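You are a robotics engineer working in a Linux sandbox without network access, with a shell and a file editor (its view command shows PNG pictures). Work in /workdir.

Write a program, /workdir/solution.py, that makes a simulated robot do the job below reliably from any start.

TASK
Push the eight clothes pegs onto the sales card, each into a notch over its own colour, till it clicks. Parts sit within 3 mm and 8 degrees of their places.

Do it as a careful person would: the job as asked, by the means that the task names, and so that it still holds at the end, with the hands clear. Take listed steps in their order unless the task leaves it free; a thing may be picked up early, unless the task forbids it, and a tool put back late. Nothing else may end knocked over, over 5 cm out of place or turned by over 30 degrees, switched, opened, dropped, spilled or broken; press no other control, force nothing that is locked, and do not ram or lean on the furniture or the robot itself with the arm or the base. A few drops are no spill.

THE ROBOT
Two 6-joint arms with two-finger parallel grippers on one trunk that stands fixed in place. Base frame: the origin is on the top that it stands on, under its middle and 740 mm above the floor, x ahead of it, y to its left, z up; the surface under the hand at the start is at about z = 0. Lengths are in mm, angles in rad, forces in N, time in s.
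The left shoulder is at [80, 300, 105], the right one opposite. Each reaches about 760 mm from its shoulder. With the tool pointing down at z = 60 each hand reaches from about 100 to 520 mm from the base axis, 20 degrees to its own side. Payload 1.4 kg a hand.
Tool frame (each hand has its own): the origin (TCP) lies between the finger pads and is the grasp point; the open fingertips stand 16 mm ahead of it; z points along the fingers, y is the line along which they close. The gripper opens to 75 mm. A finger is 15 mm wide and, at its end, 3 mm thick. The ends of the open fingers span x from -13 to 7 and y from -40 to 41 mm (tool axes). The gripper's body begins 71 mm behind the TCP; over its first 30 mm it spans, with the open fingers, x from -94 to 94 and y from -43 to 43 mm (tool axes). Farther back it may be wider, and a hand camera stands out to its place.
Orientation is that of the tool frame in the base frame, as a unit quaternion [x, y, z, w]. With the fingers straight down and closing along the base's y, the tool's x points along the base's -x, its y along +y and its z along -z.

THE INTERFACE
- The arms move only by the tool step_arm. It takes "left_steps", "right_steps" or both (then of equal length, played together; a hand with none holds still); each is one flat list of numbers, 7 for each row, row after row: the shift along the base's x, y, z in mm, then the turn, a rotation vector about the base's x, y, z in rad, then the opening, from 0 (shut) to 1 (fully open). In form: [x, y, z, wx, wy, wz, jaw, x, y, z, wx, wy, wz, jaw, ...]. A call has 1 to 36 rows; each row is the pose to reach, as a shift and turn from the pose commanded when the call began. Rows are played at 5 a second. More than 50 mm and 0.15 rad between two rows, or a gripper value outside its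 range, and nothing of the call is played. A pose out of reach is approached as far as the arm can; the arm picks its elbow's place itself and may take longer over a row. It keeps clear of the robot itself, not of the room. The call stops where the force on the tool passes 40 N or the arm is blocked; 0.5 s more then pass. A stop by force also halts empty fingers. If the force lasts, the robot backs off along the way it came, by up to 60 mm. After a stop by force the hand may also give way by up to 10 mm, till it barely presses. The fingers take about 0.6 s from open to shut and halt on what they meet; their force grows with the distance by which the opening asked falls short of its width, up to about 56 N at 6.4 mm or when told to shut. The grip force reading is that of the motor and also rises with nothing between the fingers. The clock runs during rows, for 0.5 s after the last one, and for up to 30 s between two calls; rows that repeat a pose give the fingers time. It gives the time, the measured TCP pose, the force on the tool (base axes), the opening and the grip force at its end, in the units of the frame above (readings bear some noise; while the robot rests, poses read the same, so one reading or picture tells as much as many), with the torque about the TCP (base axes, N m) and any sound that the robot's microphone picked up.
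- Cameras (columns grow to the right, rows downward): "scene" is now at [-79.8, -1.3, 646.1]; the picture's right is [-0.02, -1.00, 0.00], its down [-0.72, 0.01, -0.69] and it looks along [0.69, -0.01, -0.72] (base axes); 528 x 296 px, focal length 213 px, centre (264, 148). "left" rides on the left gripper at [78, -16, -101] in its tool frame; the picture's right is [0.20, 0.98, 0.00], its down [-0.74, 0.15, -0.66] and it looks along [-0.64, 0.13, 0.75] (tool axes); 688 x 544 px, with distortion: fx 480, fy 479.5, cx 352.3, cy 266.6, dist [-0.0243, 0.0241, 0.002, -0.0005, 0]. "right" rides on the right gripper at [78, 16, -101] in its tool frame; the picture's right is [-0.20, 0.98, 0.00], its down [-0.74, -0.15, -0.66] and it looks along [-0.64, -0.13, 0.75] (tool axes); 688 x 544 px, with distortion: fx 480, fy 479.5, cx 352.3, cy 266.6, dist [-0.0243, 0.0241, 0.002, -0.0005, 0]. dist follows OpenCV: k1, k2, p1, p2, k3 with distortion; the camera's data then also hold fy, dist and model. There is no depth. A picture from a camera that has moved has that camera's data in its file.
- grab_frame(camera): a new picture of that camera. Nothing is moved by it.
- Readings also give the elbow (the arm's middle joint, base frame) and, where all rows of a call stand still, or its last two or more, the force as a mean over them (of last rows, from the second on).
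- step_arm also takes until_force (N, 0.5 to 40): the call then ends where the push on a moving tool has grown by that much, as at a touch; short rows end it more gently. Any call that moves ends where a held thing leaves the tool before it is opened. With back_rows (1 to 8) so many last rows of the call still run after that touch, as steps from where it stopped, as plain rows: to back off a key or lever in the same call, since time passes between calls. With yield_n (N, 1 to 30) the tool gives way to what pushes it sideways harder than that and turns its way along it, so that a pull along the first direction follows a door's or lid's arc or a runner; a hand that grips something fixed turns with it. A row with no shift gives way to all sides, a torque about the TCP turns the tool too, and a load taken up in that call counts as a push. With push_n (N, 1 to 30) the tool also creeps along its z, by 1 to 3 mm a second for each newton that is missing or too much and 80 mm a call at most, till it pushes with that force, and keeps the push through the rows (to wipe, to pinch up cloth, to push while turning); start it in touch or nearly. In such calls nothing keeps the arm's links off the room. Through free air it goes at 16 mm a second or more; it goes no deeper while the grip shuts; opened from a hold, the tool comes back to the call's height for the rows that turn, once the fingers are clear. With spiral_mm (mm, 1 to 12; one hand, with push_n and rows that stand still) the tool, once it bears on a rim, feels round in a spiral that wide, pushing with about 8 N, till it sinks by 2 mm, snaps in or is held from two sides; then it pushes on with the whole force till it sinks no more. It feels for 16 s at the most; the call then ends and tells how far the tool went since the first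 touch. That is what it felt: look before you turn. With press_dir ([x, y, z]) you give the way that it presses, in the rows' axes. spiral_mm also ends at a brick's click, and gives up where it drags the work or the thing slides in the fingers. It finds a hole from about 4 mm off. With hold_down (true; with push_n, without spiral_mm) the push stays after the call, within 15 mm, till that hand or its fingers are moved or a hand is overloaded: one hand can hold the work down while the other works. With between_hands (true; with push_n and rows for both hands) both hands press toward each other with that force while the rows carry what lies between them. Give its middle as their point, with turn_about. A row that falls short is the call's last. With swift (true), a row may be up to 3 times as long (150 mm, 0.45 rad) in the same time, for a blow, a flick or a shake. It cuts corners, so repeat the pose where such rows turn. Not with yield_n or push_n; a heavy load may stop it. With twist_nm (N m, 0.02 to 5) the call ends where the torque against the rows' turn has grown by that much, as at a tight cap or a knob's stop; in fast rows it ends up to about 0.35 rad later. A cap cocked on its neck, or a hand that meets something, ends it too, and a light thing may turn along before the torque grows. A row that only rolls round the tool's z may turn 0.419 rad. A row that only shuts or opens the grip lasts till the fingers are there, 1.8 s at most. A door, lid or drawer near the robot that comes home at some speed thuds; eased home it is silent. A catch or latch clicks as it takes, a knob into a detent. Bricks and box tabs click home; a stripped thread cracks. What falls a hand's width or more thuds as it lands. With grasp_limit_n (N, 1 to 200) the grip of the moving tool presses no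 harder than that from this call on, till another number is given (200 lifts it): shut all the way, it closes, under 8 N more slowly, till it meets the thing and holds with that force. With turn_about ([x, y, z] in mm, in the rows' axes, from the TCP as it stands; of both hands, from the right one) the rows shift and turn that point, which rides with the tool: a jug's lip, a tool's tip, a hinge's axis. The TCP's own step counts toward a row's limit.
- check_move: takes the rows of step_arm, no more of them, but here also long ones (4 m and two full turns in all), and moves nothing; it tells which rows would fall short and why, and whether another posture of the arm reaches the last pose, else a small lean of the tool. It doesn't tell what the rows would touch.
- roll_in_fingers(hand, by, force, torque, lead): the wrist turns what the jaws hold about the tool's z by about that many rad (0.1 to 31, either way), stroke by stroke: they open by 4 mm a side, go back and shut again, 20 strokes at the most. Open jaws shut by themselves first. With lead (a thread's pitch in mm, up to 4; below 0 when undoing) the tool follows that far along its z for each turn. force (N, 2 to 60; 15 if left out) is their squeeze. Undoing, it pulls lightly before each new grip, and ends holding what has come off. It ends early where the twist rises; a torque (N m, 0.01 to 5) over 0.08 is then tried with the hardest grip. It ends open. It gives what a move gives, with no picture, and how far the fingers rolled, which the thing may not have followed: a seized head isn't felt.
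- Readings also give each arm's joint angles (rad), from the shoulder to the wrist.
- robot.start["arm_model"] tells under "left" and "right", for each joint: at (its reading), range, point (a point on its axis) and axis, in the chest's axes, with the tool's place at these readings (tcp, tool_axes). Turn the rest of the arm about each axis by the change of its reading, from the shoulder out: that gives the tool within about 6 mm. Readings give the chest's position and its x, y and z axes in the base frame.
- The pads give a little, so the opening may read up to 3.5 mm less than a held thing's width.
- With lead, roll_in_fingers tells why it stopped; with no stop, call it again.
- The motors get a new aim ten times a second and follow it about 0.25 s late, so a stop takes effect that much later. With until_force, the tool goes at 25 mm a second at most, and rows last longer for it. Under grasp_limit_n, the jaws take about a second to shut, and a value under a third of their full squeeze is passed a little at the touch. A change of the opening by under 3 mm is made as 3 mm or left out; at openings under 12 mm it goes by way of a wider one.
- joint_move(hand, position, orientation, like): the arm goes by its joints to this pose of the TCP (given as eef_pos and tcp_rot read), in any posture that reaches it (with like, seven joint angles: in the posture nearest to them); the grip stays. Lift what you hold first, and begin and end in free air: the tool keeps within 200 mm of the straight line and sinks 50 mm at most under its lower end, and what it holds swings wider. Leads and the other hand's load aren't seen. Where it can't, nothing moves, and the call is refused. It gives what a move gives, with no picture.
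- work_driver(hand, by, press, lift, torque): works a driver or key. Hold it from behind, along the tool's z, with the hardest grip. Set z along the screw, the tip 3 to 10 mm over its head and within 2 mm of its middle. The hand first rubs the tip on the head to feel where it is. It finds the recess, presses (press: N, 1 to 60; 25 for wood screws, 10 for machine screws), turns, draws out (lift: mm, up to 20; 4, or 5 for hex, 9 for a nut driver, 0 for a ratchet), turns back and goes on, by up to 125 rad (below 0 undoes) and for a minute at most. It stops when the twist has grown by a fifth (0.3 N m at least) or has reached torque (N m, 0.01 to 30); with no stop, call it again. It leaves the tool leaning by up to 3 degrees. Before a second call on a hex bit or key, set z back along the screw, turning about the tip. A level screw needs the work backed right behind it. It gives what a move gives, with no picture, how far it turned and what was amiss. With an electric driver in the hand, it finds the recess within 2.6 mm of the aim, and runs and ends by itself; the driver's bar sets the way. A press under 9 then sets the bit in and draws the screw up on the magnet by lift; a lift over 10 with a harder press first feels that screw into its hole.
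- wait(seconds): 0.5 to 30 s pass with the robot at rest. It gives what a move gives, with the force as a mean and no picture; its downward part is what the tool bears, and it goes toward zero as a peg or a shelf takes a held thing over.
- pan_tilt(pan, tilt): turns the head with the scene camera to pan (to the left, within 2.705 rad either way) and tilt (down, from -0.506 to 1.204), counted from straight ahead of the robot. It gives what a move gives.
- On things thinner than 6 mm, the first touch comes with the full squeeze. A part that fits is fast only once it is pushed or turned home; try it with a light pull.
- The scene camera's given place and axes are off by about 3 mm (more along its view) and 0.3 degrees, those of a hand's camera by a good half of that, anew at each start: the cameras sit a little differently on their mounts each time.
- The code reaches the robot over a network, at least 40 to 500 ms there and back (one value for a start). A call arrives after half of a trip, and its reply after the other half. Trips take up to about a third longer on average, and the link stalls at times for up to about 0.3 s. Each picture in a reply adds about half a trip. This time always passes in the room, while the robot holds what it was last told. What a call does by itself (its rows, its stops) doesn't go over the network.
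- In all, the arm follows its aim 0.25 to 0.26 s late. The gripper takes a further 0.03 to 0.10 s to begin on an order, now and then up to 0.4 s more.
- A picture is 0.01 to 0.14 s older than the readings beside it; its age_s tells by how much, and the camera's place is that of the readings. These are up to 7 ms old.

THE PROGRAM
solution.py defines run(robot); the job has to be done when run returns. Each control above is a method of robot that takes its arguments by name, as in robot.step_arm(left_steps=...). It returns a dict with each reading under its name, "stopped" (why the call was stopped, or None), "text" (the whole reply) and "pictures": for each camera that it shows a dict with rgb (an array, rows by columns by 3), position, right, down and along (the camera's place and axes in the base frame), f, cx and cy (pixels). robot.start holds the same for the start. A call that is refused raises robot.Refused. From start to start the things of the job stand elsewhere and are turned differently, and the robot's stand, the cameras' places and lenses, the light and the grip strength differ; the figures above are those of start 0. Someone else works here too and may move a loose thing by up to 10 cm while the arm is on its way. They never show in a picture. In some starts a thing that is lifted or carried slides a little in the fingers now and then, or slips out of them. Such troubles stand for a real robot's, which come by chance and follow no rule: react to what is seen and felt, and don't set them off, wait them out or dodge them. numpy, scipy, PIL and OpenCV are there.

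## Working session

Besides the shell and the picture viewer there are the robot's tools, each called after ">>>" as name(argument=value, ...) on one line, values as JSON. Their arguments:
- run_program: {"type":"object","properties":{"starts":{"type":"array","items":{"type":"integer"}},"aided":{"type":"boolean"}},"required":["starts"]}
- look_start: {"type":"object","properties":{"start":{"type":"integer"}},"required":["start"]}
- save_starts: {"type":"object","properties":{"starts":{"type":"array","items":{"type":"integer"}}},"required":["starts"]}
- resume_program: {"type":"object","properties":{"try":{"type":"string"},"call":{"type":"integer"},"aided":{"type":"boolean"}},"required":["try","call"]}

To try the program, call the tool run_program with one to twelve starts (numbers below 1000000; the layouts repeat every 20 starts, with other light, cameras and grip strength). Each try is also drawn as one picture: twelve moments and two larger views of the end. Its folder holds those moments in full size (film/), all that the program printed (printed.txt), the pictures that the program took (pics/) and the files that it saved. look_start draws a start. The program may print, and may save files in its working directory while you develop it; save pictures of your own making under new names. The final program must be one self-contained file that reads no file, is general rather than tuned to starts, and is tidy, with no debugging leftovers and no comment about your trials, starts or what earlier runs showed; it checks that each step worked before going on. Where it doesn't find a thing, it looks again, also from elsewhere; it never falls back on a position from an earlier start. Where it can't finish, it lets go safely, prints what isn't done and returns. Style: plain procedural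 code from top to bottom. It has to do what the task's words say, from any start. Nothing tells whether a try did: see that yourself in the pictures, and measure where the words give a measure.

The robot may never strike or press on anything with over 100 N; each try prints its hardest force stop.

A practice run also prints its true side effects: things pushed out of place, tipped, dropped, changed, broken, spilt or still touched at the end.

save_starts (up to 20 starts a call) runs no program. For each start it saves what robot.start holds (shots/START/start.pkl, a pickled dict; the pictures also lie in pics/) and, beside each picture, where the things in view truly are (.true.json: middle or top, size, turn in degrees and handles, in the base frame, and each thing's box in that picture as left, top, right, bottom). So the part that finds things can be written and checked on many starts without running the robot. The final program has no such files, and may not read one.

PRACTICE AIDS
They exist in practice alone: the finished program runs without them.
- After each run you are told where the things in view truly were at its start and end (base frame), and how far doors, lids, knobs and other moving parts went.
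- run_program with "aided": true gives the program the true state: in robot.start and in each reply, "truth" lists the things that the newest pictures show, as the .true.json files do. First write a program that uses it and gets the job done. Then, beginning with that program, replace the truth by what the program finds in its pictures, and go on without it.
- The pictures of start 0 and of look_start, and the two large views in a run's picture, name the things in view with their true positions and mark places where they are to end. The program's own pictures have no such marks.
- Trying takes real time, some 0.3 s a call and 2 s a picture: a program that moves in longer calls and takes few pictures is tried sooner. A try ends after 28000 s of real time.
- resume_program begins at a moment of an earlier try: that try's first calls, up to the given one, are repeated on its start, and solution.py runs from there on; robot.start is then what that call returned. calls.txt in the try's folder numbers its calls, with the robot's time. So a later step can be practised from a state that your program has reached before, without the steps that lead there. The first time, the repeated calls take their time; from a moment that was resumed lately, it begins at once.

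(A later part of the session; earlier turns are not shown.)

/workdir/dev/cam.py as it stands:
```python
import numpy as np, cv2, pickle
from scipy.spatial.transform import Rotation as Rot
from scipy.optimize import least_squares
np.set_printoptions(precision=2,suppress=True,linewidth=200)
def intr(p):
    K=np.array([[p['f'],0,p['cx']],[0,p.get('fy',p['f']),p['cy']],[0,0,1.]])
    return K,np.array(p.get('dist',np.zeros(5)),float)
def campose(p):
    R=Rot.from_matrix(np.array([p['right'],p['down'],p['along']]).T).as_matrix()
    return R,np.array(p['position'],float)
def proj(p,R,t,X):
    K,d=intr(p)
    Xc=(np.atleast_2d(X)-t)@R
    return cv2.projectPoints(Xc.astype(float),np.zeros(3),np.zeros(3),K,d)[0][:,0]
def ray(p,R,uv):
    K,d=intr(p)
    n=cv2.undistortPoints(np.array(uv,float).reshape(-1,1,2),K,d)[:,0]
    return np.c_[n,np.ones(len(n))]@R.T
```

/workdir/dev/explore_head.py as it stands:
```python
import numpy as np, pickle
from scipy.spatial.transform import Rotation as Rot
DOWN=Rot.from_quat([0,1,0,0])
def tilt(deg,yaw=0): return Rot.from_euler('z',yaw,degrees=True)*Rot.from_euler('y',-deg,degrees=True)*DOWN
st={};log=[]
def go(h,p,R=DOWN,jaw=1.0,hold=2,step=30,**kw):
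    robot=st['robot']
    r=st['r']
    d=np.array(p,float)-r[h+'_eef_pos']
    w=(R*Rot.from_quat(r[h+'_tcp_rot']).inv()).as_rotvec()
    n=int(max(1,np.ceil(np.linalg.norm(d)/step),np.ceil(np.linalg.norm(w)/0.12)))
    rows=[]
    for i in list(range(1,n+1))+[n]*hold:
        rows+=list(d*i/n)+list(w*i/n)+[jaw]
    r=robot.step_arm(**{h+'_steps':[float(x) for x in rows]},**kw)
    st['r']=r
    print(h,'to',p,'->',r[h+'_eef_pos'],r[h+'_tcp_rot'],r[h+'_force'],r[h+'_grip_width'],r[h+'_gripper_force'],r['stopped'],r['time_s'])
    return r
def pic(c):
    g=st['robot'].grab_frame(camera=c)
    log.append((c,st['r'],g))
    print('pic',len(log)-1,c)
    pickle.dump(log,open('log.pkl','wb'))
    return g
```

View /tmp/a.png

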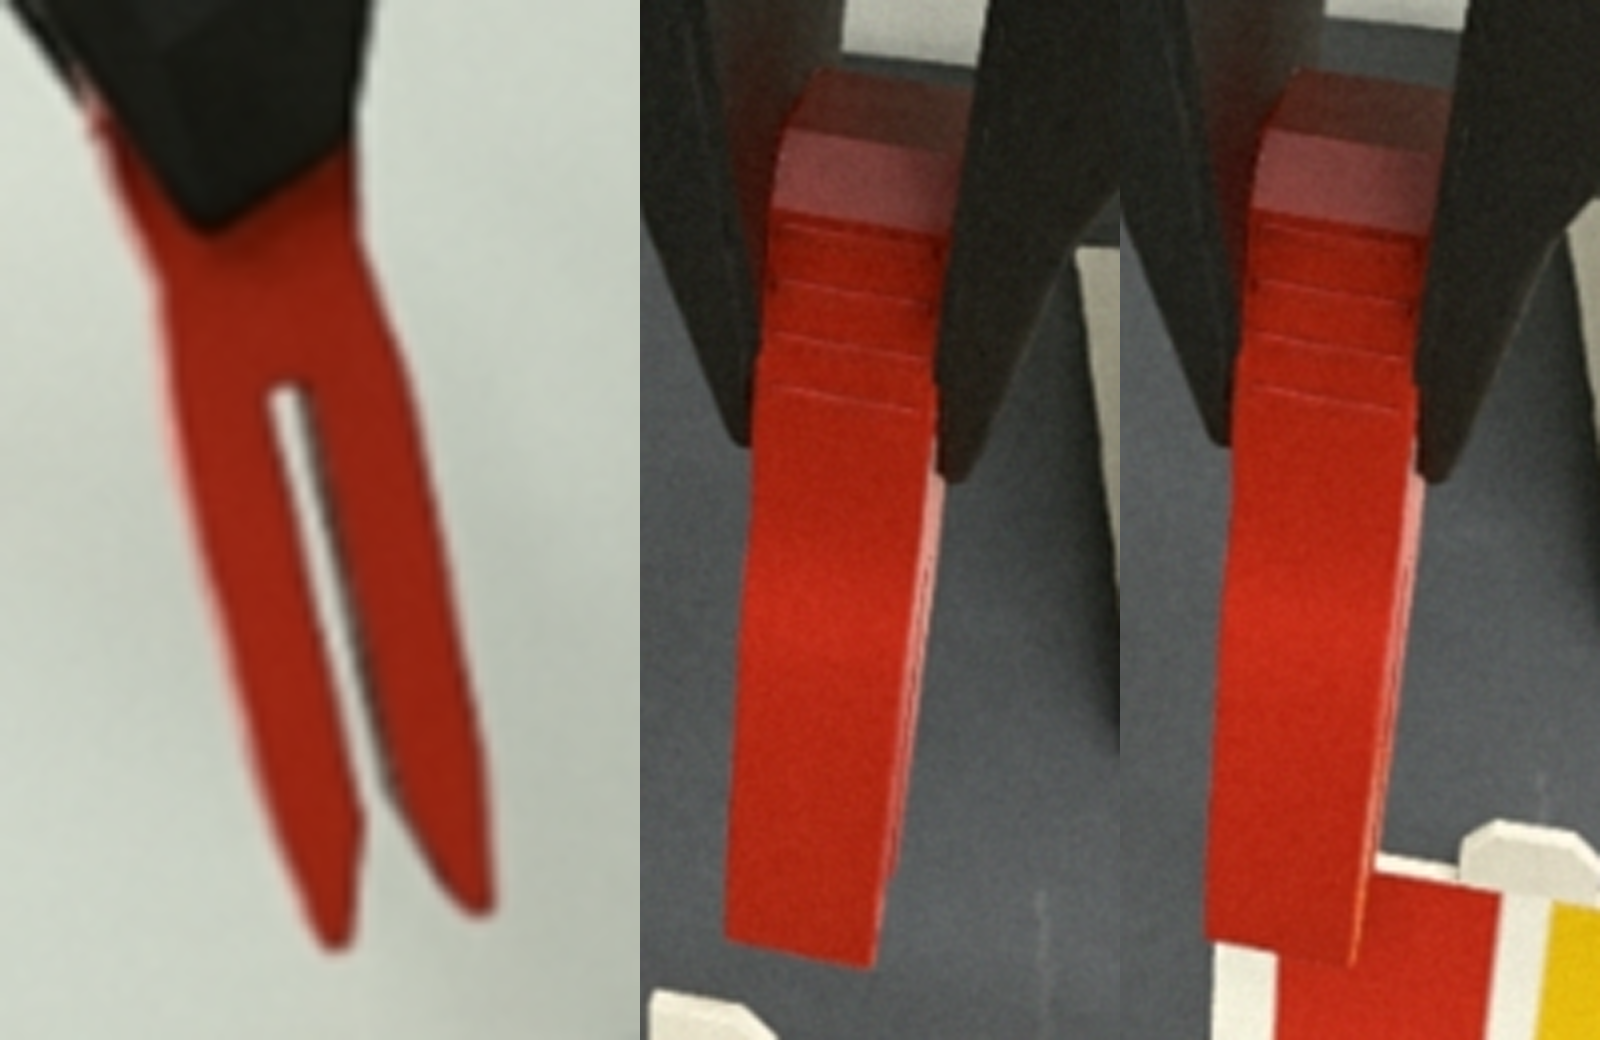

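```bash
cd /workdir; cat > dev/vis.py <<'E'
import numpy as np, cv2
from scipy.spatial.transform import Rotation as Rot
from scipy.optimize import least_squares
COLOURS=('red','yellow','green','blue')
WHITE=4
PITCH=27.;PATCH_W=22.;PATCH_Z=(54.4,97.)
PROFILE=np.array([(5.5,0),(6.7,8),(7.5,30),(6.5,44),(8,52),(8,68.5),(5,72)],float)

def classify(rgb):
    hsv=cv2.cvtColor(cv2.GaussianBlur(rgb,(0,0),.7).astype(np.float32)/255,cv2.COLOR_RGB2HSV)
    h,s,v=hsv[...,0],hsv[...,1],hsv[...,2]
    lab=np.full(h.shape,-1,np.int8)
    lab[(s<.3)&(v>.45)]=WHITE
    lab[((h<20)|(h>335))&(s>.5)&(v>.18)]=0
    lab[(h>39)&(h<68)&(s>.68)&(v>.25)]=1
    lab[(h>95)&(h<170)&(s>.4)&(v>.15)]=2
    lab[(h>190)&(h<240)&(s>.5)&(v>.2)]=3
    return lab

def project(pic,R,t,X):
    c=(X-t)@R
    z=np.maximum(c[...,2],1.)
    x,y=c[...,0]/z,c[...,1]/z
    k1,k2,p1,p2,k3=pic.get('dist',np.zeros(5))
    r2=np.minimum(x*x+y*y,2.)
    g=1+r2*(k1+r2*(k2+r2*k3))
    xd=x*g+2*p1*x*y+p2*(r2+2*x*x); yd=y*g+p1*(r2+2*y*y)+2*p2*x*y
    return np.stack([pic['f']*xd+pic['cx'],pic.get('fy',pic['f'])*yd+pic['cy']],-1)

def labels_at(lab,uv):
    u,v=np.rint(uv[...,0]).astype(int),np.rint(uv[...,1]).astype(int)
    ok=(u>=0)&(v>=0)&(u<lab.shape[1])&(v<lab.shape[0])
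    return np.where(ok,lab[np.clip(v,0,lab.shape[0]-1),np.clip(u,0,lab.shape[1]-1)],-2)

def find_edges(pic,lab,uv,nrm,colour,need_white,reach):
    """Nearest place along each normal where the colour ends."""
    s=np.arange(-reach-3,reach+3.01,1.)
    L=labels_at(lab,uv[:,None]+s[None,:,None]*nrm[:,None])
    ins=L==colour[:,None]
    out=np.where(need_white[:,None],L==WHITE,~ins&(L!=-2))
    hit=ins[:,:-5]&ins[:,1:-4]&ins[:,2:-3]&~ins[:,3:-2]&(out[:,4:-1]|out[:,5:])&(L[:,5:]!=-2)
    mid=s[2:-3]+.5
    cost=np.where(hit,np.abs(mid),1e9)
    off=mid[cost.argmin(1)]; ok=cost.min(1)<1e8
    w=np.arange(-3.5,3.51,.5)
    img=pic['rgb'].astype(np.float32)
    for _ in range(2):
        P=(uv[:,None]+(off[:,None]+w)[...,None]*nrm[:,None]).astype(np.float32)
        v=cv2.remap(img,P[...,0],P[...,1],cv2.INTER_LINEAR,borderMode=cv2.BORDER_REPLICATE)
        a,b=v[:,:3].mean(1),v[:,-3:].mean(1)
        d2=((a-b)**2).sum(1)
        f=np.clip(((v-b[:,None])*(a-b)[:,None]).sum(2)/np.maximum(d2,1)[:,None],-.1,1.1)
        off=off+(f[:,2:-2].sum(1)-5.5)*.5
    return uv+off[:,None]*nrm, ok&(d2>30**2)

def card_edges(card,cols):
    P=[];N=[];C=[]
    for k,c in enumerate(cols):
        y=(3.5-k)*PITCH
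        for z in np.linspace(PATCH_Z[0]+2,PATCH_Z[1]-2,14):
            for s in (-1,1): P.append((-1,y+s*PATCH_W/2,z));N.append((0,s,0));C.append(c)
        for dy in np.linspace(-9,9,8):
            for s,z in zip((-1,1),PATCH_Z): P.append((-1,y+dy,z));N.append((0,0,s));C.append(c)
    P=np.array(P,float)+[card[0],card[1],0];N=np.array(N,float)
    return P,np.cross(N,[1,0,0]),N,np.array(C)

def peg_outline(eye,step=2.5):
    """points, tangents, outward directions of the outline of an upright peg with its foot at the origin, seen from eye"""
    ring=np.r_[PROFILE,PROFILE[::-1]*[-1,1]]
    V=np.c_[ring[:,0],np.zeros(len(ring)),ring[:,1]]
    E=np.roll(V,-1,0)-V; ln=np.linalg.norm(E,axis=1); E/=ln[:,None]
    Nn=np.c_[E[:,2],np.zeros(len(E)),-E[:,0]]
    front=((eye-V)*Nn).sum(1)>0
    P=[];T=[];N=[]
    Y=np.array([0,1.,0])
    for i in range(len(V)):
        for s in (-1,1):
            if front[i]!=(s*eye[1]>6) and i!=len(V)-1:
                n=max(1,int(ln[i]/step))
                for a in (np.arange(n)+.5)/n:
                    P.append(V[i]+E[i]*ln[i]*a+s*6*Y);T.append(E[i]);N.append(Nn[i]+s*Y)
        if front[i]!=front[i-1]:
            for y in np.linspace(-4.5,4.5,7):
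                P.append(V[i]+y*Y);T.append(Y);N.append(Nn[i]+Nn[i-1])
    return np.array(P),np.array(T),np.array(N)

def normals(pic,R,t,P,T,N):
    uv=project(pic,R,t,P)
    d=project(pic,R,t,P+.1*T)-uv
    n=np.c_[d[:,1],-d[:,0]]/np.maximum(np.linalg.norm(d,axis=1),1e-9)[:,None]
    sg=np.sign(((project(pic,R,t,P+.1*N)-uv)*n).sum(1))
    return uv,n*sg[:,None]
E
cat > dev/m3.py <<'E'
import sys; sys.path.insert(0,'/workdir/dev')
from cam import *
from vis import *
import vis
CARD=[0,1,2,3,3,2,1,0]
def fit_card(p,card,R0,t0,coarse=True,draw=None):
    lab=classify(p['rgb'])
    P,T,N,C=card_edges(card,CARD)
    if coarse:
        X=np.r_[P-2*N,P+2*N];want=np.r_[C,np.full(len(C),4)]
        best=(-1,None)
        g=np.array(np.meshgrid(np.arange(-20,21,10),np.arange(-30,31,2),np.arange(-30,31,2))).reshape(3,-1).T
        sc=[]
        for ch in np.array_split(g,10):
            L=labels_at(lab,project(p,R0,t0,X[None]-ch[:,None]))==want
            sc.append((L[:,:len(C)]&L[:,len(C):]).sum(1))
        sc=np.concatenate(sc);t0=t0+g[sc.argmax()]
    x=np.zeros(6);c0=np.array([card[0],card[1],90.])
    def pose(x):
        D=Rot.from_rotvec(x[:3]).as_matrix();return D@R0,D@(t0-c0)+c0+x[3:]
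    for reach in (14,10,6,4,3):
        uv,n=normals(p,*pose(x),P,T,N)
        e,ok=find_edges(p,lab,uv,n,C,np.ones(len(C),bool),reach)
        f=lambda x:np.r_[((project(p,*pose(x),P[ok])-e[ok])*n[ok]).sum(1),x[:3]/.1*.3,x[3:]/20*.3]
        s=least_squares(f,x,loss='cauchy',f_scale=reach/6);x=s.x
    r=s.fun[:-6]
    cov=np.linalg.inv(s.jac.T@s.jac)*.3**2
    return (*pose(x),ok.sum(),np.median(abs(r)),np.sqrt(np.diag(cov))*[57,57,57,1,1,1])
if __name__=='__main__':
  for run,ids in (('004',(3,4,5,6,9,10)),('005',(5,6,7,8,9))):
    log=pickle.load(open(f'/workdir/runs/{run}_start0/log.pkl','rb'))
    for i in ids:
        c,r,g=log[i];p=g['pictures'][c]
        R0,t0=campose(p)
        R,t,n,m,sd=fit_card(p,(260,0),R0,t0)
        D=R@R0.T
        print(run,i,c,r[c+'_eef_pos'],'n',n,round(m,2),'rot',np.degrees(Rot.from_matrix(D).as_rotvec()),'tcp',D@(np.array(r[c+'_eef_pos'])-t0)+t-r[c+'_eef_pos'],sd)
        if run=='005' and i==7:
            xx,zz=np.meshgrid(np.arange(245,275,.08),np.arange(180,112,-.08))
            u=proj(p,R,t,np.c_[xx.ravel(),np.full(xx.size,91),zz.ravel()]).reshape(*xx.shape,2).astype(np.float32)
            im=cv2.remap(p['rgb'][:,:,::-1].copy(),u[...,0],u[...,1],cv2.INTER_CUBIC)
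            m=(im[...,1].astype(float)+im[...,0])/2
            for v in range(150,850,25):
                row=m[v]<115; k=np.flatnonzero(np.diff(row.astype(int)))
                print(round(180-v*.08,1),245+k*.08, (k[-1]-k[0])*.04 if len(k) else '')
            cv2.imwrite('/tmp/a.png',im)
E
python dev/m3.py
```

```text
004 3 left [259.4, 42.3, 191.9] n 39 0.06 rot [2.23 1.58 1.53] tcp [ 5.9   9.44 -7.83] [0.94 1.59 0.72 1.81 0.49 1.95]
004 4 left [260.5, 38.2, 149.5] n 190 0.09 rot [2.55 1.24 1.77] tcp [ 6.38 10.27 -8.46] [0.04 0.05 0.03 0.04 0.01 0.05]
004 5 left [230.5, 11.0, 122.5] n 287 0.09 rot [2.74 1.01 1.73] tcp [ 7.86 11.68 -8.88] [0.02 0.05 0.02 0.03 0.01 0.02]
004 6 left [200.1, 9.7, 97.1] n 217 0.11 rot [2.87 0.71 1.66] tcp [ 9.89 12.79 -8.96] [0.02 0.12 0.04 0.05 0.02 0.02]
004 9 right [260.3, -90.0, 161.9] n 35 0.11 rot [ 1.44  2.56 -1.74] tcp [ -5.13 -20.12  15.28] [0.77 0.16 0.15 0.51 2.63 3.  ]
004 10 right [260.9, -89.2, 130.9] n 42 0.28 rot [ 1.63  3.06 -1.16] tcp [-2.22 -7.22 -0.55] [1.07 0.18 0.19 0.47 3.95 4.04]
005 5 left [226.3, 89.3, 187.4] n 168 0.1 rot [2.44 1.39 1.75] tcp [ 5.52  8.76 -7.58] [0.05 0.08 0.05 0.04 0.02 0.08]
005 6 left [255.1, 89.6, 186.5] n 35 0.03 rot [2.27 0.73 1.51] tcp [ 2.57  7.63 -7.19] [0.56 2.88 0.54 1.15 0.11 0.69]
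005 7 right [253.3, -20.2, 140.6] n 119 0.42 rot [ 0.32  3.04 -0.03] tcp [-0.72 -3.48 -4.  ] [0.18 0.15 0.08 0.29 1.37 0.72]
168.0 [251.8  266.76] 7.48
166.0 [252.28 266.36] 7.04
164.0 [252.68 266.04] 6.68
162.0 [252.68 266.2 ] 6.76
160.0 [252.52 266.44] 6.96
158.0 [252.36 266.68] 7.16
156.0 [252.12 267.  ] 7.44
154.0 [252.04 258.28 260.04 267.24] 7.6000000000000005
152.0 [251.96 258.28 260.04 267.32] 7.68
150.0 [251.96 258.44 259.96 267.24] 7.640000000000001
148.0 [251.96 258.44 260.04 267.24] 7.640000000000001
146.0 [252.04 258.52 260.04 267.32] 7.640000000000001
144.0 [252.12 258.52 260.12 267.32] 7.6000000000000005
142.0 [252.28 258.52 260.2  267.32] 7.5200000000000005
140.0 [252.36 258.6  260.2  267.16] 7.4
138.0 [252.36 258.6  260.2  267.16] 7.4
136.0 [252.6  258.68 260.2  267.16] 7.28
134.0 [252.6  258.68 260.28 267.16] 7.28
132.0 [252.52 258.68 260.28 267.08] 7.28
130.0 [252.68 258.68 260.28 267.16] 7.24
128.0 [252.92 258.76 260.76 266.92] 7.0
126.0 [253.24 258.36 261.4  266.68] 6.72
124.0 [253.64 257.56 262.04 266.36] 6.36
122.0 [253.88 257.08 262.76 266.12] 6.12
120.0 [254.68 256.2  264.2  265.48] 5.4
118.0 [] 
116.0 [] 
114.0 [] 
005 8 right [240.9, 0.9, 139.2] n 216 0.21 rot [-0.61  2.77  0.5 ] tcp [ 0.11 -4.07 -6.21] [0.03 0.06 0.04 0.07 0.17 0.06]
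005 9 right [220.9, 0.7, 150.3] n 214 0.23 rot [-1.02  2.29  0.89] tcp [ 1.83 -3.2  -8.9 ] [0.02 0.07 0.04 0.1  0.07 0.04]
```

```bash
cd /workdir; python - <<'E'
import cv2,numpy as np,glob
fs=sorted(glob.glob('/workdir/runs/005_start0/film/*.png'));print(fs)
a=cv2.imread(fs[-1]);print(a.shape)
b=cv2.imread(sorted(glob.glob('/workdir/runs/003_start0/film/*.png'))[-1])
c=cv2.imread(fs[0]);d=cv2.imread(fs[5])
def cr(a):
    h,w=a.shape[:2];return cv2.resize(a[int(h*.2):int(h*.8),int(w*.22):int(w*.78)],(780,470),interpolation=cv2.INTER_CUBIC)
o=np.vstack([np.hstack([cr(a),cr(b)]),np.hstack([cr(c),cr(d)])])
cv2.imwrite('/tmp/a.png',(255*(o/255.)**.6).astype(np.uint8))
E
```

```text
['/workdir/runs/005_start0/film/00_0s.png', '/workdir/runs/005_start0/film/01_6s.png', '/workdir/runs/005_start0/film/02_6s.png', '/workdir/runs/005_start0/film/03_12s.png', '/workdir/runs/005_start0/film/04_18s.png', '/workdir/runs/005_start0/film/05_18s.png', '/workdir/runs/005_start0/film/06_24s.png', '/workdir/runs/005_start0/film/07_24s.png', '/workdir/runs/005_start0/film/08_30s.png', '/workdir/runs/005_start0/film/09_30s.png', '/workdir/runs/005_start0/film/10_30s.png', '/workdir/runs/005_start0/film/11_31s.png']
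(400, 640, 3)
```

View /tmp/a.png

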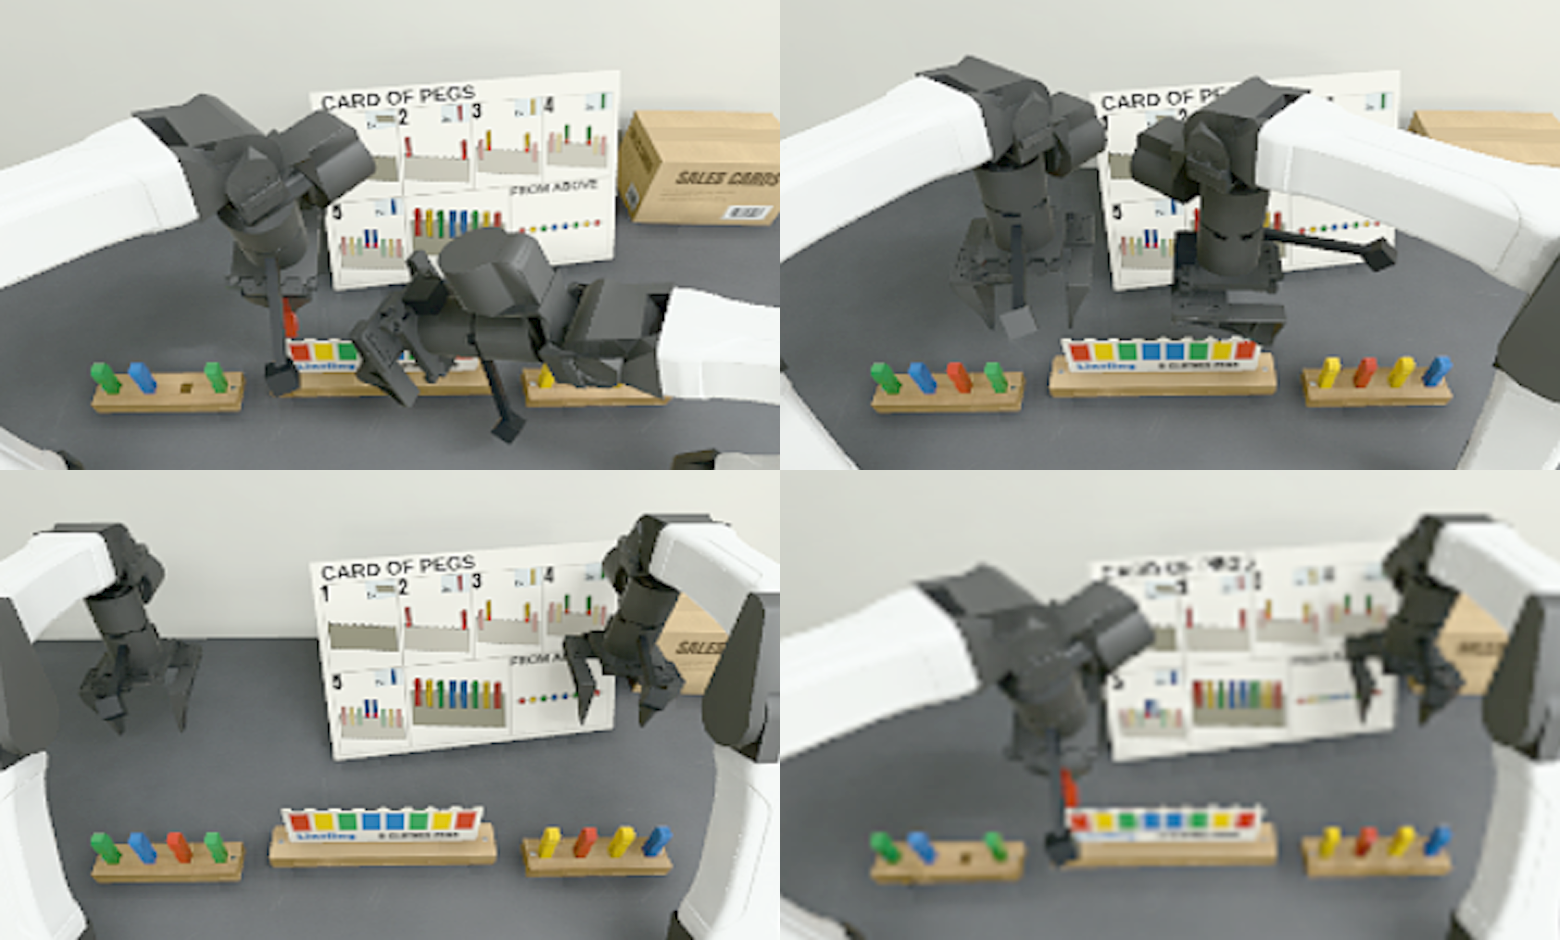

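```bash
cd /workdir; cat dev/explore_head.py - > solution.py <<'E'
def run(robot):
    st['r']=robot.start; st['robot']=robot
    card=[t for t in robot.start['truth'] if t['name']=='sales card'][0]['centre']
    cx,cy=card[:2]
    fine=[]
    for h,s in (('left',1),('right',-1)):
        r=st['r'];p=np.array(r[h+'_eef_pos'])
        go(h,[p[0]-30,p[1],160],tilt(10))
        go(h,[cx-20,cy+s*255,150],tilt(22))
        for y,z in ((318,112),(255,112),(192,112),(255,150)):
            go(h,[cx-20-(z-112)*.8,cy+s*y,z],tilt(22));pic(h)
        go(h,[cx-30,cy+s*150,170],tilt(22))
        for x,y,z,t in ((-30,94,180,22),(0,94,150,22),(0,40,150,22),(-30,40,180,22),(-30,-20,170,22),(0,-20,150,22),(-10,0,150,12),(-40,20,135,30)):
            go(h,[cx+x,cy+s*y,z],tilt(t));pic(h)
        go(h,[cx-5,cy+s*30,150],tilt(22))
        for ax in range(3):
            for d in [1]*6+[-1]*12+[1]*6:
                v=[0.]*6;v[ax]=float(d)
                r=robot.step_arm(**{h+'_steps':(v+[1.0])*2});st['r']=r
                fine.append((h,ax,d,r))
            pic(h)
        go(h,[cx-30,cy+s*30,175],tilt(22))
        go(h,[cx-30,cy+s*300,175],tilt(22))
    pickle.dump((fine,robot.start,card),open('fine.pkl','wb'))
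E
```

```text
(no output)
```

>>> run_program(starts=[0,3,6], aided=true)

```text
start 0: the program ran to its end; ended at 227 s after 210 calls; force stops 0; side effects: none; picture: runs/006_start0/film.png
truly, at the start (base frame, mm): clothes peg middle [240.0, 234.0, 42.0], turned -90.0 degrees; clothes peg middle [240.0, -192.0, 42.0], turned -90.0 degrees; clothes peg middle [240.0, 318.0, 42.0], turned -90.0 degrees; clothes peg middle [240.0, -318.0, 42.0], turned -90.0 degrees; clothes peg middle [240.0, 276.0, 42.0], turned -90.0 degrees; clothes peg middle [240.0, 192.0, 42.0], turned -90.0 degrees; clothes peg middle [240.0, -276.0, 42.0], turned -90.0 degrees; clothes peg middle [240.0, -234.0, 42.0], turned -90.0 degrees; leaflet middle [538.0, -126.0, 133.0], turned -82.0 degrees; sales card carton middle [630.0, -520.0, 70.0], turned -93.0 degrees; sales card middle [260.0, 0.0, 55.0], turned -90.0 degrees
truly, at the end (base frame, mm): clothes peg middle [240.0, 234.0, 42.0], turned -90.0 degrees; clothes peg middle [240.0, -192.0, 42.0], turned -90.0 degrees; clothes peg middle [240.0, 318.0, 42.0], turned -90.0 degrees; clothes peg middle [240.0, -318.0, 42.0], turned -90.0 degrees; clothes peg middle [240.0, 276.0, 42.0], turned -90.0 degrees; clothes peg middle [240.0, 192.0, 42.0], turned -90.0 degrees; clothes peg middle [240.0, -276.0, 42.0], turned -90.0 degrees; clothes peg middle [240.0, -234.0, 42.0], turned -90.0 degrees; sales card middle [260.0, 0.0, 55.0], turned -90.0 degrees; leaflet middle [538.0, -126.0, 133.0], turned -82.0 degrees
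, 175] -> [229.5, 300.5, 177.5] [-0.003, 0.981, -0.002, 0.192] [0.2, -0.7, 0.6] 75.1 0.1 None 113.2
right to [np.float64(367.7), np.float64(-296.7), 160] -> [367.5, -296.6, 160.7] [0.0, 0.996, 0.002, 0.088] [0.8, -0.4, 0.1] 75.1 0.1 None 114.7
right to [240.0, -255.0, 150] -> [240.2, -256.0, 149.9] [0.002, 0.982, 0.0, 0.188] [2.2, -1.0, 0.6] 75.1 0.2 None 116.8
right to [240.0, -318.0, 112] -> [239.5, -318.0, 112.3] [-0.002, 0.981, -0.005, 0.193] [-0.3, -0.3, -0.1] 75.1 0.2 None 118.5
pic 15 right
right to [240.0, -255.0, 112] -> [238.9, -254.7, 109.7] [-0.001, 0.982, 0.003, 0.187] [0.3, -0.3, -0.4] 75.1 0.0 None 120.5
pic 16 right
right to [240.0, -192.0, 112] -> [239.7, -192.7, 111.9] [0.002, 0.982, 0.002, 0.191] [0.3, -0.2, -1.5] 75.1 0.1 None 122.4
pic 17 right
right to [209.6, -255.0, 150] -> [211.6, -254.6, 149.7] [0.001, 0.981, -0.005, 0.193] [0.5, 0.8, -0.7] 75.1 0.0 None 124.4
pic 18 right
right to [230.0, -150.0, 170] -> [229.5, -149.0, 171.5] [-0.003, 0.982, 0.003, 0.191] [0.0, -2.2, -2.4] 75.1 0.0 None 126.6
right to [230.0, -94.0, 180] -> [229.6, -95.1, 178.8] [0.001, 0.982, 0.003, 0.191] [0.0, -0.9, -0.3] 75.1 0.0 None 128.1
pic 19 right
right to [260.0, -94.0, 150] -> [260.5, -93.5, 153.1] [0.003, 0.981, -0.001, 0.193] [0.7, 1.3, 0.3] 75.1 0.0 None 129.9
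pic 20 right
right to [260.0, -40.0, 150] -> [260.2, -40.7, 148.6] [-0.003, 0.982, 0.001, 0.19] [0.5, -1.8, -0.7] 75.1 0.1 None 131.7
pic 21 right
right to [230.0, -40.0, 180] -> [230.4, -39.4, 176.4] [-0.003, 0.982, -0.004, 0.188] [1.2, 0.5, -1.1] 75.1 0.1 None 133.5
pic 22 right
right to [230.0, 20.0, 170] -> [229.9, 19.4, 172.8] [0.001, 0.982, 0.001, 0.19] [-0.5, -3.8, -2.4] 75.1 0.1 None 135.3
pic 23 right
right to [260.0, 20.0, 150] -> [259.0, 20.1, 152.9] [0.004, 0.981, 0.002, 0.196] [-0.1, 0.3, 0.5] 75.1 0.1 None 137.1
pic 24 right
right to [250.0, 0.0, 150] -> [250.4, 1.0, 148.5] [0.001, 0.994, 0.001, 0.105] [-1.0, -1.1, -0.2] 75.1 0.0 None 138.9
pic 25 right
right to [220.0, -20.0, 135] -> [220.9, -20.1, 133.4] [-0.004, 0.967, -0.006, 0.255] [0.8, 1.6, 0.3] 75.1 0.0 None 140.9
pic 26 right
right to [255.0, -30.0, 150] -> [254.1, -29.9, 150.5] [0.004, 0.98, 0.006, 0.197] [-0.7, -1.5, -0.9] 75.1 0.0 None 142.7
pic 27 right
pic 28 right
pic 29 right
right to [230.0, -30.0, 175] -> [228.9, -29.9, 173.3] [-0.002, 0.982, 0.0, 0.187] [0.8, -0.2, -0.7] 75.1 0.1 None 223.7
right to [230.0, -300.0, 175] -> [230.7, -300.3, 177.8] [0.0, 0.981, -0.002, 0.193] [0.7, 0.8, 0.4] 75.1 0.0 None 226.8

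start 3: the program ran to its end; ended at 217 s after 210 calls; force stops 0; side effects: none; picture: runs/006_start3/film.png
truly, at the start (base frame, mm): clothes peg middle [290.0, 184.0, 42.0], turned -90.0 degrees; clothes peg middle [290.0, -242.0, 42.0], turned -90.0 degrees; clothes peg middle [290.0, 268.0, 42.0], turned -90.0 degrees; clothes peg middle [290.0, -368.0, 42.0], turned -90.0 degrees; clothes peg middle [290.0, 226.0, 42.0], turned -90.0 degrees; clothes peg middle [290.0, 142.0, 42.0], turned -90.0 degrees; clothes peg middle [290.0, -326.0, 42.0], turned -90.0 degrees; clothes peg middle [290.0, -284.0, 42.0], turned -90.0 degrees; leaflet middle [605.0, -189.0, 133.0], turned -80.0 degrees; sales card middle [310.0, -50.0, 55.0], turned -90.0 degrees; sales card carton middle [680.0, -570.0, 70.0], turned -93.0 degrees
truly, at the end (base frame, mm): clothes peg middle [290.0, 184.0, 42.0], turned -90.0 degrees; clothes peg middle [290.0, -242.0, 42.0], turned -90.0 degrees; clothes peg middle [290.0, 268.0, 42.0], turned -90.0 degrees; clothes peg middle [290.0, -368.0, 42.0], turned -90.0 degrees; clothes peg middle [290.0, 226.0, 42.0], turned -90.0 degrees; clothes peg middle [290.0, 142.0, 42.0], turned -90.0 degrees; clothes peg middle [290.0, -326.0, 42.0], turned -90.0 degrees; clothes peg middle [290.0, -284.0, 42.0], turned -90.0 degrees; sales card middle [310.0, -50.0, 55.0], turned -90.0 degrees; leaflet middle [605.0, -189.0, 133.0], turned -80.0 degrees
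.8, 248.6, 177.6] [-0.003, 0.981, 0.001, 0.192] [-0.1, -0.5, 0.7] 74.9 0.0 None 108.5
right to [np.float64(366.6), np.float64(-296.0), 160] -> [366.9, -296.8, 159.0] [-0.001, 0.996, 0.0, 0.084] [-0.3, 0.0, -2.0] 74.9 0.0 None 110.0
right to [290.0, -305.0, 150] -> [289.6, -303.5, 151.7] [0.002, 0.981, -0.001, 0.194] [0.4, -0.1, 1.0] 74.9 0.1 None 111.6
right to [290.0, -368.0, 112] -> [291.5, -368.5, 113.8] [0.0, 0.982, -0.002, 0.191] [0.2, -0.3, 1.5] 74.9 0.2 None 113.3
pic 15 right
right to [290.0, -305.0, 112] -> [288.8, -306.4, 109.9] [0.0, 0.982, 0.004, 0.189] [1.0, 0.3, 0.2] 74.9 0.0 None 115.1
pic 16 right
right to [290.0, -242.0, 112] -> [287.6, -242.3, 110.0] [-0.003, 0.982, 0.0, 0.191] [-0.8, -1.3, -0.5] 74.9 0.0 None 117.0
pic 17 right
right to [259.6, -305.0, 150] -> [260.5, -303.3, 149.2] [0.003, 0.982, -0.001, 0.189] [0.1, 0.0, -0.9] 74.9 0.1 None 118.9
pic 18 right
right to [280.0, -200.0, 170] -> [280.3, -200.5, 172.8] [0.001, 0.981, 0.001, 0.194] [-0.3, -1.5, -0.7] 74.9 0.0 None 121.0
right to [280.0, -144.0, 180] -> [280.2, -144.4, 179.5] [-0.001, 0.981, -0.002, 0.193] [0.2, -1.1, 0.1] 74.9 0.0 None 122.5
pic 19 right
right to [310.0, -144.0, 150] -> [309.7, -143.1, 152.2] [0.001, 0.981, 0.001, 0.192] [-0.2, 0.2, 0.7] 74.9 0.0 None 124.2
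pic 20 right
right to [310.0, -90.0, 150] -> [309.8, -92.0, 149.3] [0.0, 0.982, 0.002, 0.188] [-3.2, -3.4, -2.8] 74.9 0.0 None 125.9
pic 21 right
right to [280.0, -90.0, 180] -> [282.4, -89.1, 176.1] [-0.002, 0.983, -0.002, 0.185] [0.3, -0.2, -0.4] 74.9 0.0 None 127.6
pic 22 right
right to [280.0, -30.0, 170] -> [279.5, -31.1, 173.2] [-0.002, 0.981, 0.002, 0.194] [-0.3, -1.9, -0.7] 74.9 0.0 None 129.3
pic 23 right
right to [310.0, -30.0, 150] -> [310.0, -27.3, 152.6] [0.004, 0.98, 0.002, 0.197] [-0.3, 0.8, 0.3] 74.9 0.1 None 131.0
pic 24 right
right to [300.0, -50.0, 150] -> [300.3, -50.5, 146.7] [-0.002, 0.995, -0.003, 0.102] [-0.9, -0.3, -0.5] 74.9 0.0 None 132.7
pic 25 right
right to [270.0, -70.0, 135] -> [270.4, -69.6, 134.7] [0.001, 0.967, 0.001, 0.255] [0.5, 0.9, 0.1] 74.9 0.1 None 134.5
pic 26 right
right to [305.0, -80.0, 150] -> [302.5, -81.7, 151.0] [0.001, 0.98, 0.0, 0.197] [-0.4, -1.6, -0.8] 74.9 0.0 None 136.2
pic 27 right
pic 28 right
pic 29 right
right to [280.0, -80.0, 175] -> [280.7, -79.3, 176.6] [-0.002, 0.982, -0.001, 0.188] [-0.5, -0.2, -0.7] 74.9 0.1 None 213.9
right to [280.0, -350.0, 175] -> [278.5, -349.2, 174.4] [0.002, 0.982, 0.002, 0.191] [-0.1, 1.9, -0.6] 74.9 0.1 None 216.9

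start 6: the program ran to its end; ended at 243 s after 210 calls; force stops 0; side effects: none; picture: runs/006_start6/film.png
truly, at the start (base frame, mm): clothes peg middle [240.0, 184.0, 42.0], turned -90.0 degrees; clothes peg middle [240.0, -242.0, 42.0], turned -90.0 degrees; clothes peg middle [240.0, 268.0, 42.0], turned -90.0 degrees; clothes peg middle [240.0, -368.0, 42.0], turned -90.0 degrees; clothes peg middle [240.0, 226.0, 42.0], turned -90.0 degrees; clothes peg middle [240.0, 142.0, 42.0], turned -90.0 degrees; clothes peg middle [240.0, -326.0, 42.0], turned -90.0 degrees; clothes peg middle [240.0, -284.0, 42.0], turned -90.0 degrees; leaflet middle [499.0, 39.0, 133.0], turned -104.0 degrees; sales card middle [260.0, -50.0, 55.0], turned -90.0 degrees; sales card carton middle [630.0, -570.0, 70.0], turned -93.0 degrees
truly, at the end (base frame, mm): clothes peg middle [240.0, 184.0, 42.0], turned -90.0 degrees; clothes peg middle [240.0, -242.0, 42.0], turned -90.0 degrees; clothes peg middle [240.0, 268.0, 42.0], turned -90.0 degrees; clothes peg middle [240.0, -368.0, 42.0], turned -90.0 degrees; clothes peg middle [240.0, 226.0, 42.0], turned -90.0 degrees; clothes peg middle [240.0, 142.0, 42.0], turned -90.0 degrees; clothes peg middle [240.0, -326.0, 42.0], turned -90.0 degrees; clothes peg middle [240.0, -284.0, 42.0], turned -90.0 degrees; sales card middle [260.0, -50.0, 55.0], turned -90.0 degrees; leaflet middle [499.0, 39.0, 133.0], turned -104.0 degrees
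, 250.0, 175] -> [230.6, 249.6, 180.1] [0.0, 0.981, -0.002, 0.194] [-0.2, -0.6, 0.6] 75.1 0.1 None 121.6
right to [np.float64(366.8), np.float64(-295.8), 160] -> [367.3, -296.1, 158.5] [0.0, 0.997, 0.0, 0.084] [0.2, 0.2, 0.2] 75.1 0.2 None 123.2
right to [240.0, -305.0, 150] -> [240.6, -306.6, 153.0] [0.0, 0.981, -0.002, 0.194] [1.1, 0.7, 0.6] 75.1 0.0 None 125.3
right to [240.0, -368.0, 112] -> [239.4, -367.6, 112.1] [0.001, 0.982, 0.001, 0.191] [0.2, -0.3, -1.5] 75.1 0.1 None 127.1
pic 15 right
right to [240.0, -305.0, 112] -> [239.5, -304.2, 111.4] [-0.002, 0.982, 0.003, 0.19] [0.7, 0.2, 0.1] 75.1 0.1 None 129.3
pic 16 right
right to [240.0, -242.0, 112] -> [238.5, -241.3, 110.9] [0.0, 0.982, -0.002, 0.191] [0.4, -0.2, -0.4] 75.1 0.1 None 131.4
pic 17 right
right to [209.6, -305.0, 150] -> [210.8, -304.9, 150.1] [0.001, 0.982, -0.002, 0.19] [0.1, -0.1, -0.8] 75.1 0.1 None 133.6
pic 18 right
right to [230.0, -200.0, 170] -> [230.2, -199.2, 169.8] [0.001, 0.982, 0.002, 0.191] [-0.3, -1.3, -1.0] 75.1 0.0 None 135.9
right to [230.0, -144.0, 180] -> [229.9, -145.7, 180.3] [0.001, 0.982, 0.002, 0.191] [-0.2, -1.5, -0.8] 75.1 0.1 None 137.5
pic 19 right
right to [260.0, -144.0, 150] -> [260.0, -144.6, 153.1] [0.001, 0.981, -0.002, 0.194] [-0.6, 0.8, -0.2] 75.1 0.1 None 139.5
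pic 20 right
right to [260.0, -90.0, 150] -> [259.2, -90.5, 146.9] [-0.003, 0.982, 0.0, 0.187] [-0.9, -1.2, -1.4] 75.1 0.0 None 141.5
pic 21 right
right to [230.0, -90.0, 180] -> [230.4, -88.5, 179.3] [0.001, 0.982, 0.0, 0.188] [-0.5, -0.4, -0.7] 75.1 0.2 None 143.4
pic 22 right
right to [230.0, -30.0, 170] -> [229.0, -31.6, 170.3] [0.0, 0.981, 0.001, 0.193] [0.3, -0.7, -1.1] 75.1 0.0 None 145.4
pic 23 right
right to [260.0, -30.0, 150] -> [261.5, -27.9, 153.2] [0.001, 0.98, 0.001, 0.198] [-0.9, 0.5, -0.8] 75.1 0.0 None 147.3
pic 24 right
right to [250.0, -50.0, 150] -> [248.8, -49.8, 148.3] [-0.004, 0.995, -0.004, 0.102] [2.2, 2.9, 1.5] 75.1 0.0 None 149.3
pic 25 right
right to [220.0, -70.0, 135] -> [222.9, -70.0, 134.5] [0.003, 0.968, 0.002, 0.252] [0.1, 1.1, 0.9] 75.1 0.1 None 151.5
pic 26 right
right to [255.0, -80.0, 150] -> [253.4, -80.6, 150.6] [0.001, 0.98, 0.0, 0.2] [-0.5, -0.6, -0.9] 75.1 0.0 None 153.5
pic 27 right
pic 28 right
pic 29 right
right to [230.0, -80.0, 175] -> [230.1, -80.3, 173.6] [-0.001, 0.982, 0.0, 0.188] [1.1, -0.2, -1.0] 75.1 0.0 None 240.4
right to [230.0, -350.0, 175] -> [228.3, -350.2, 177.7] [0.001, 0.981, 0.001, 0.193] [0.5, 0.7, 0.3] 75.1 0.1 None 243.3
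```

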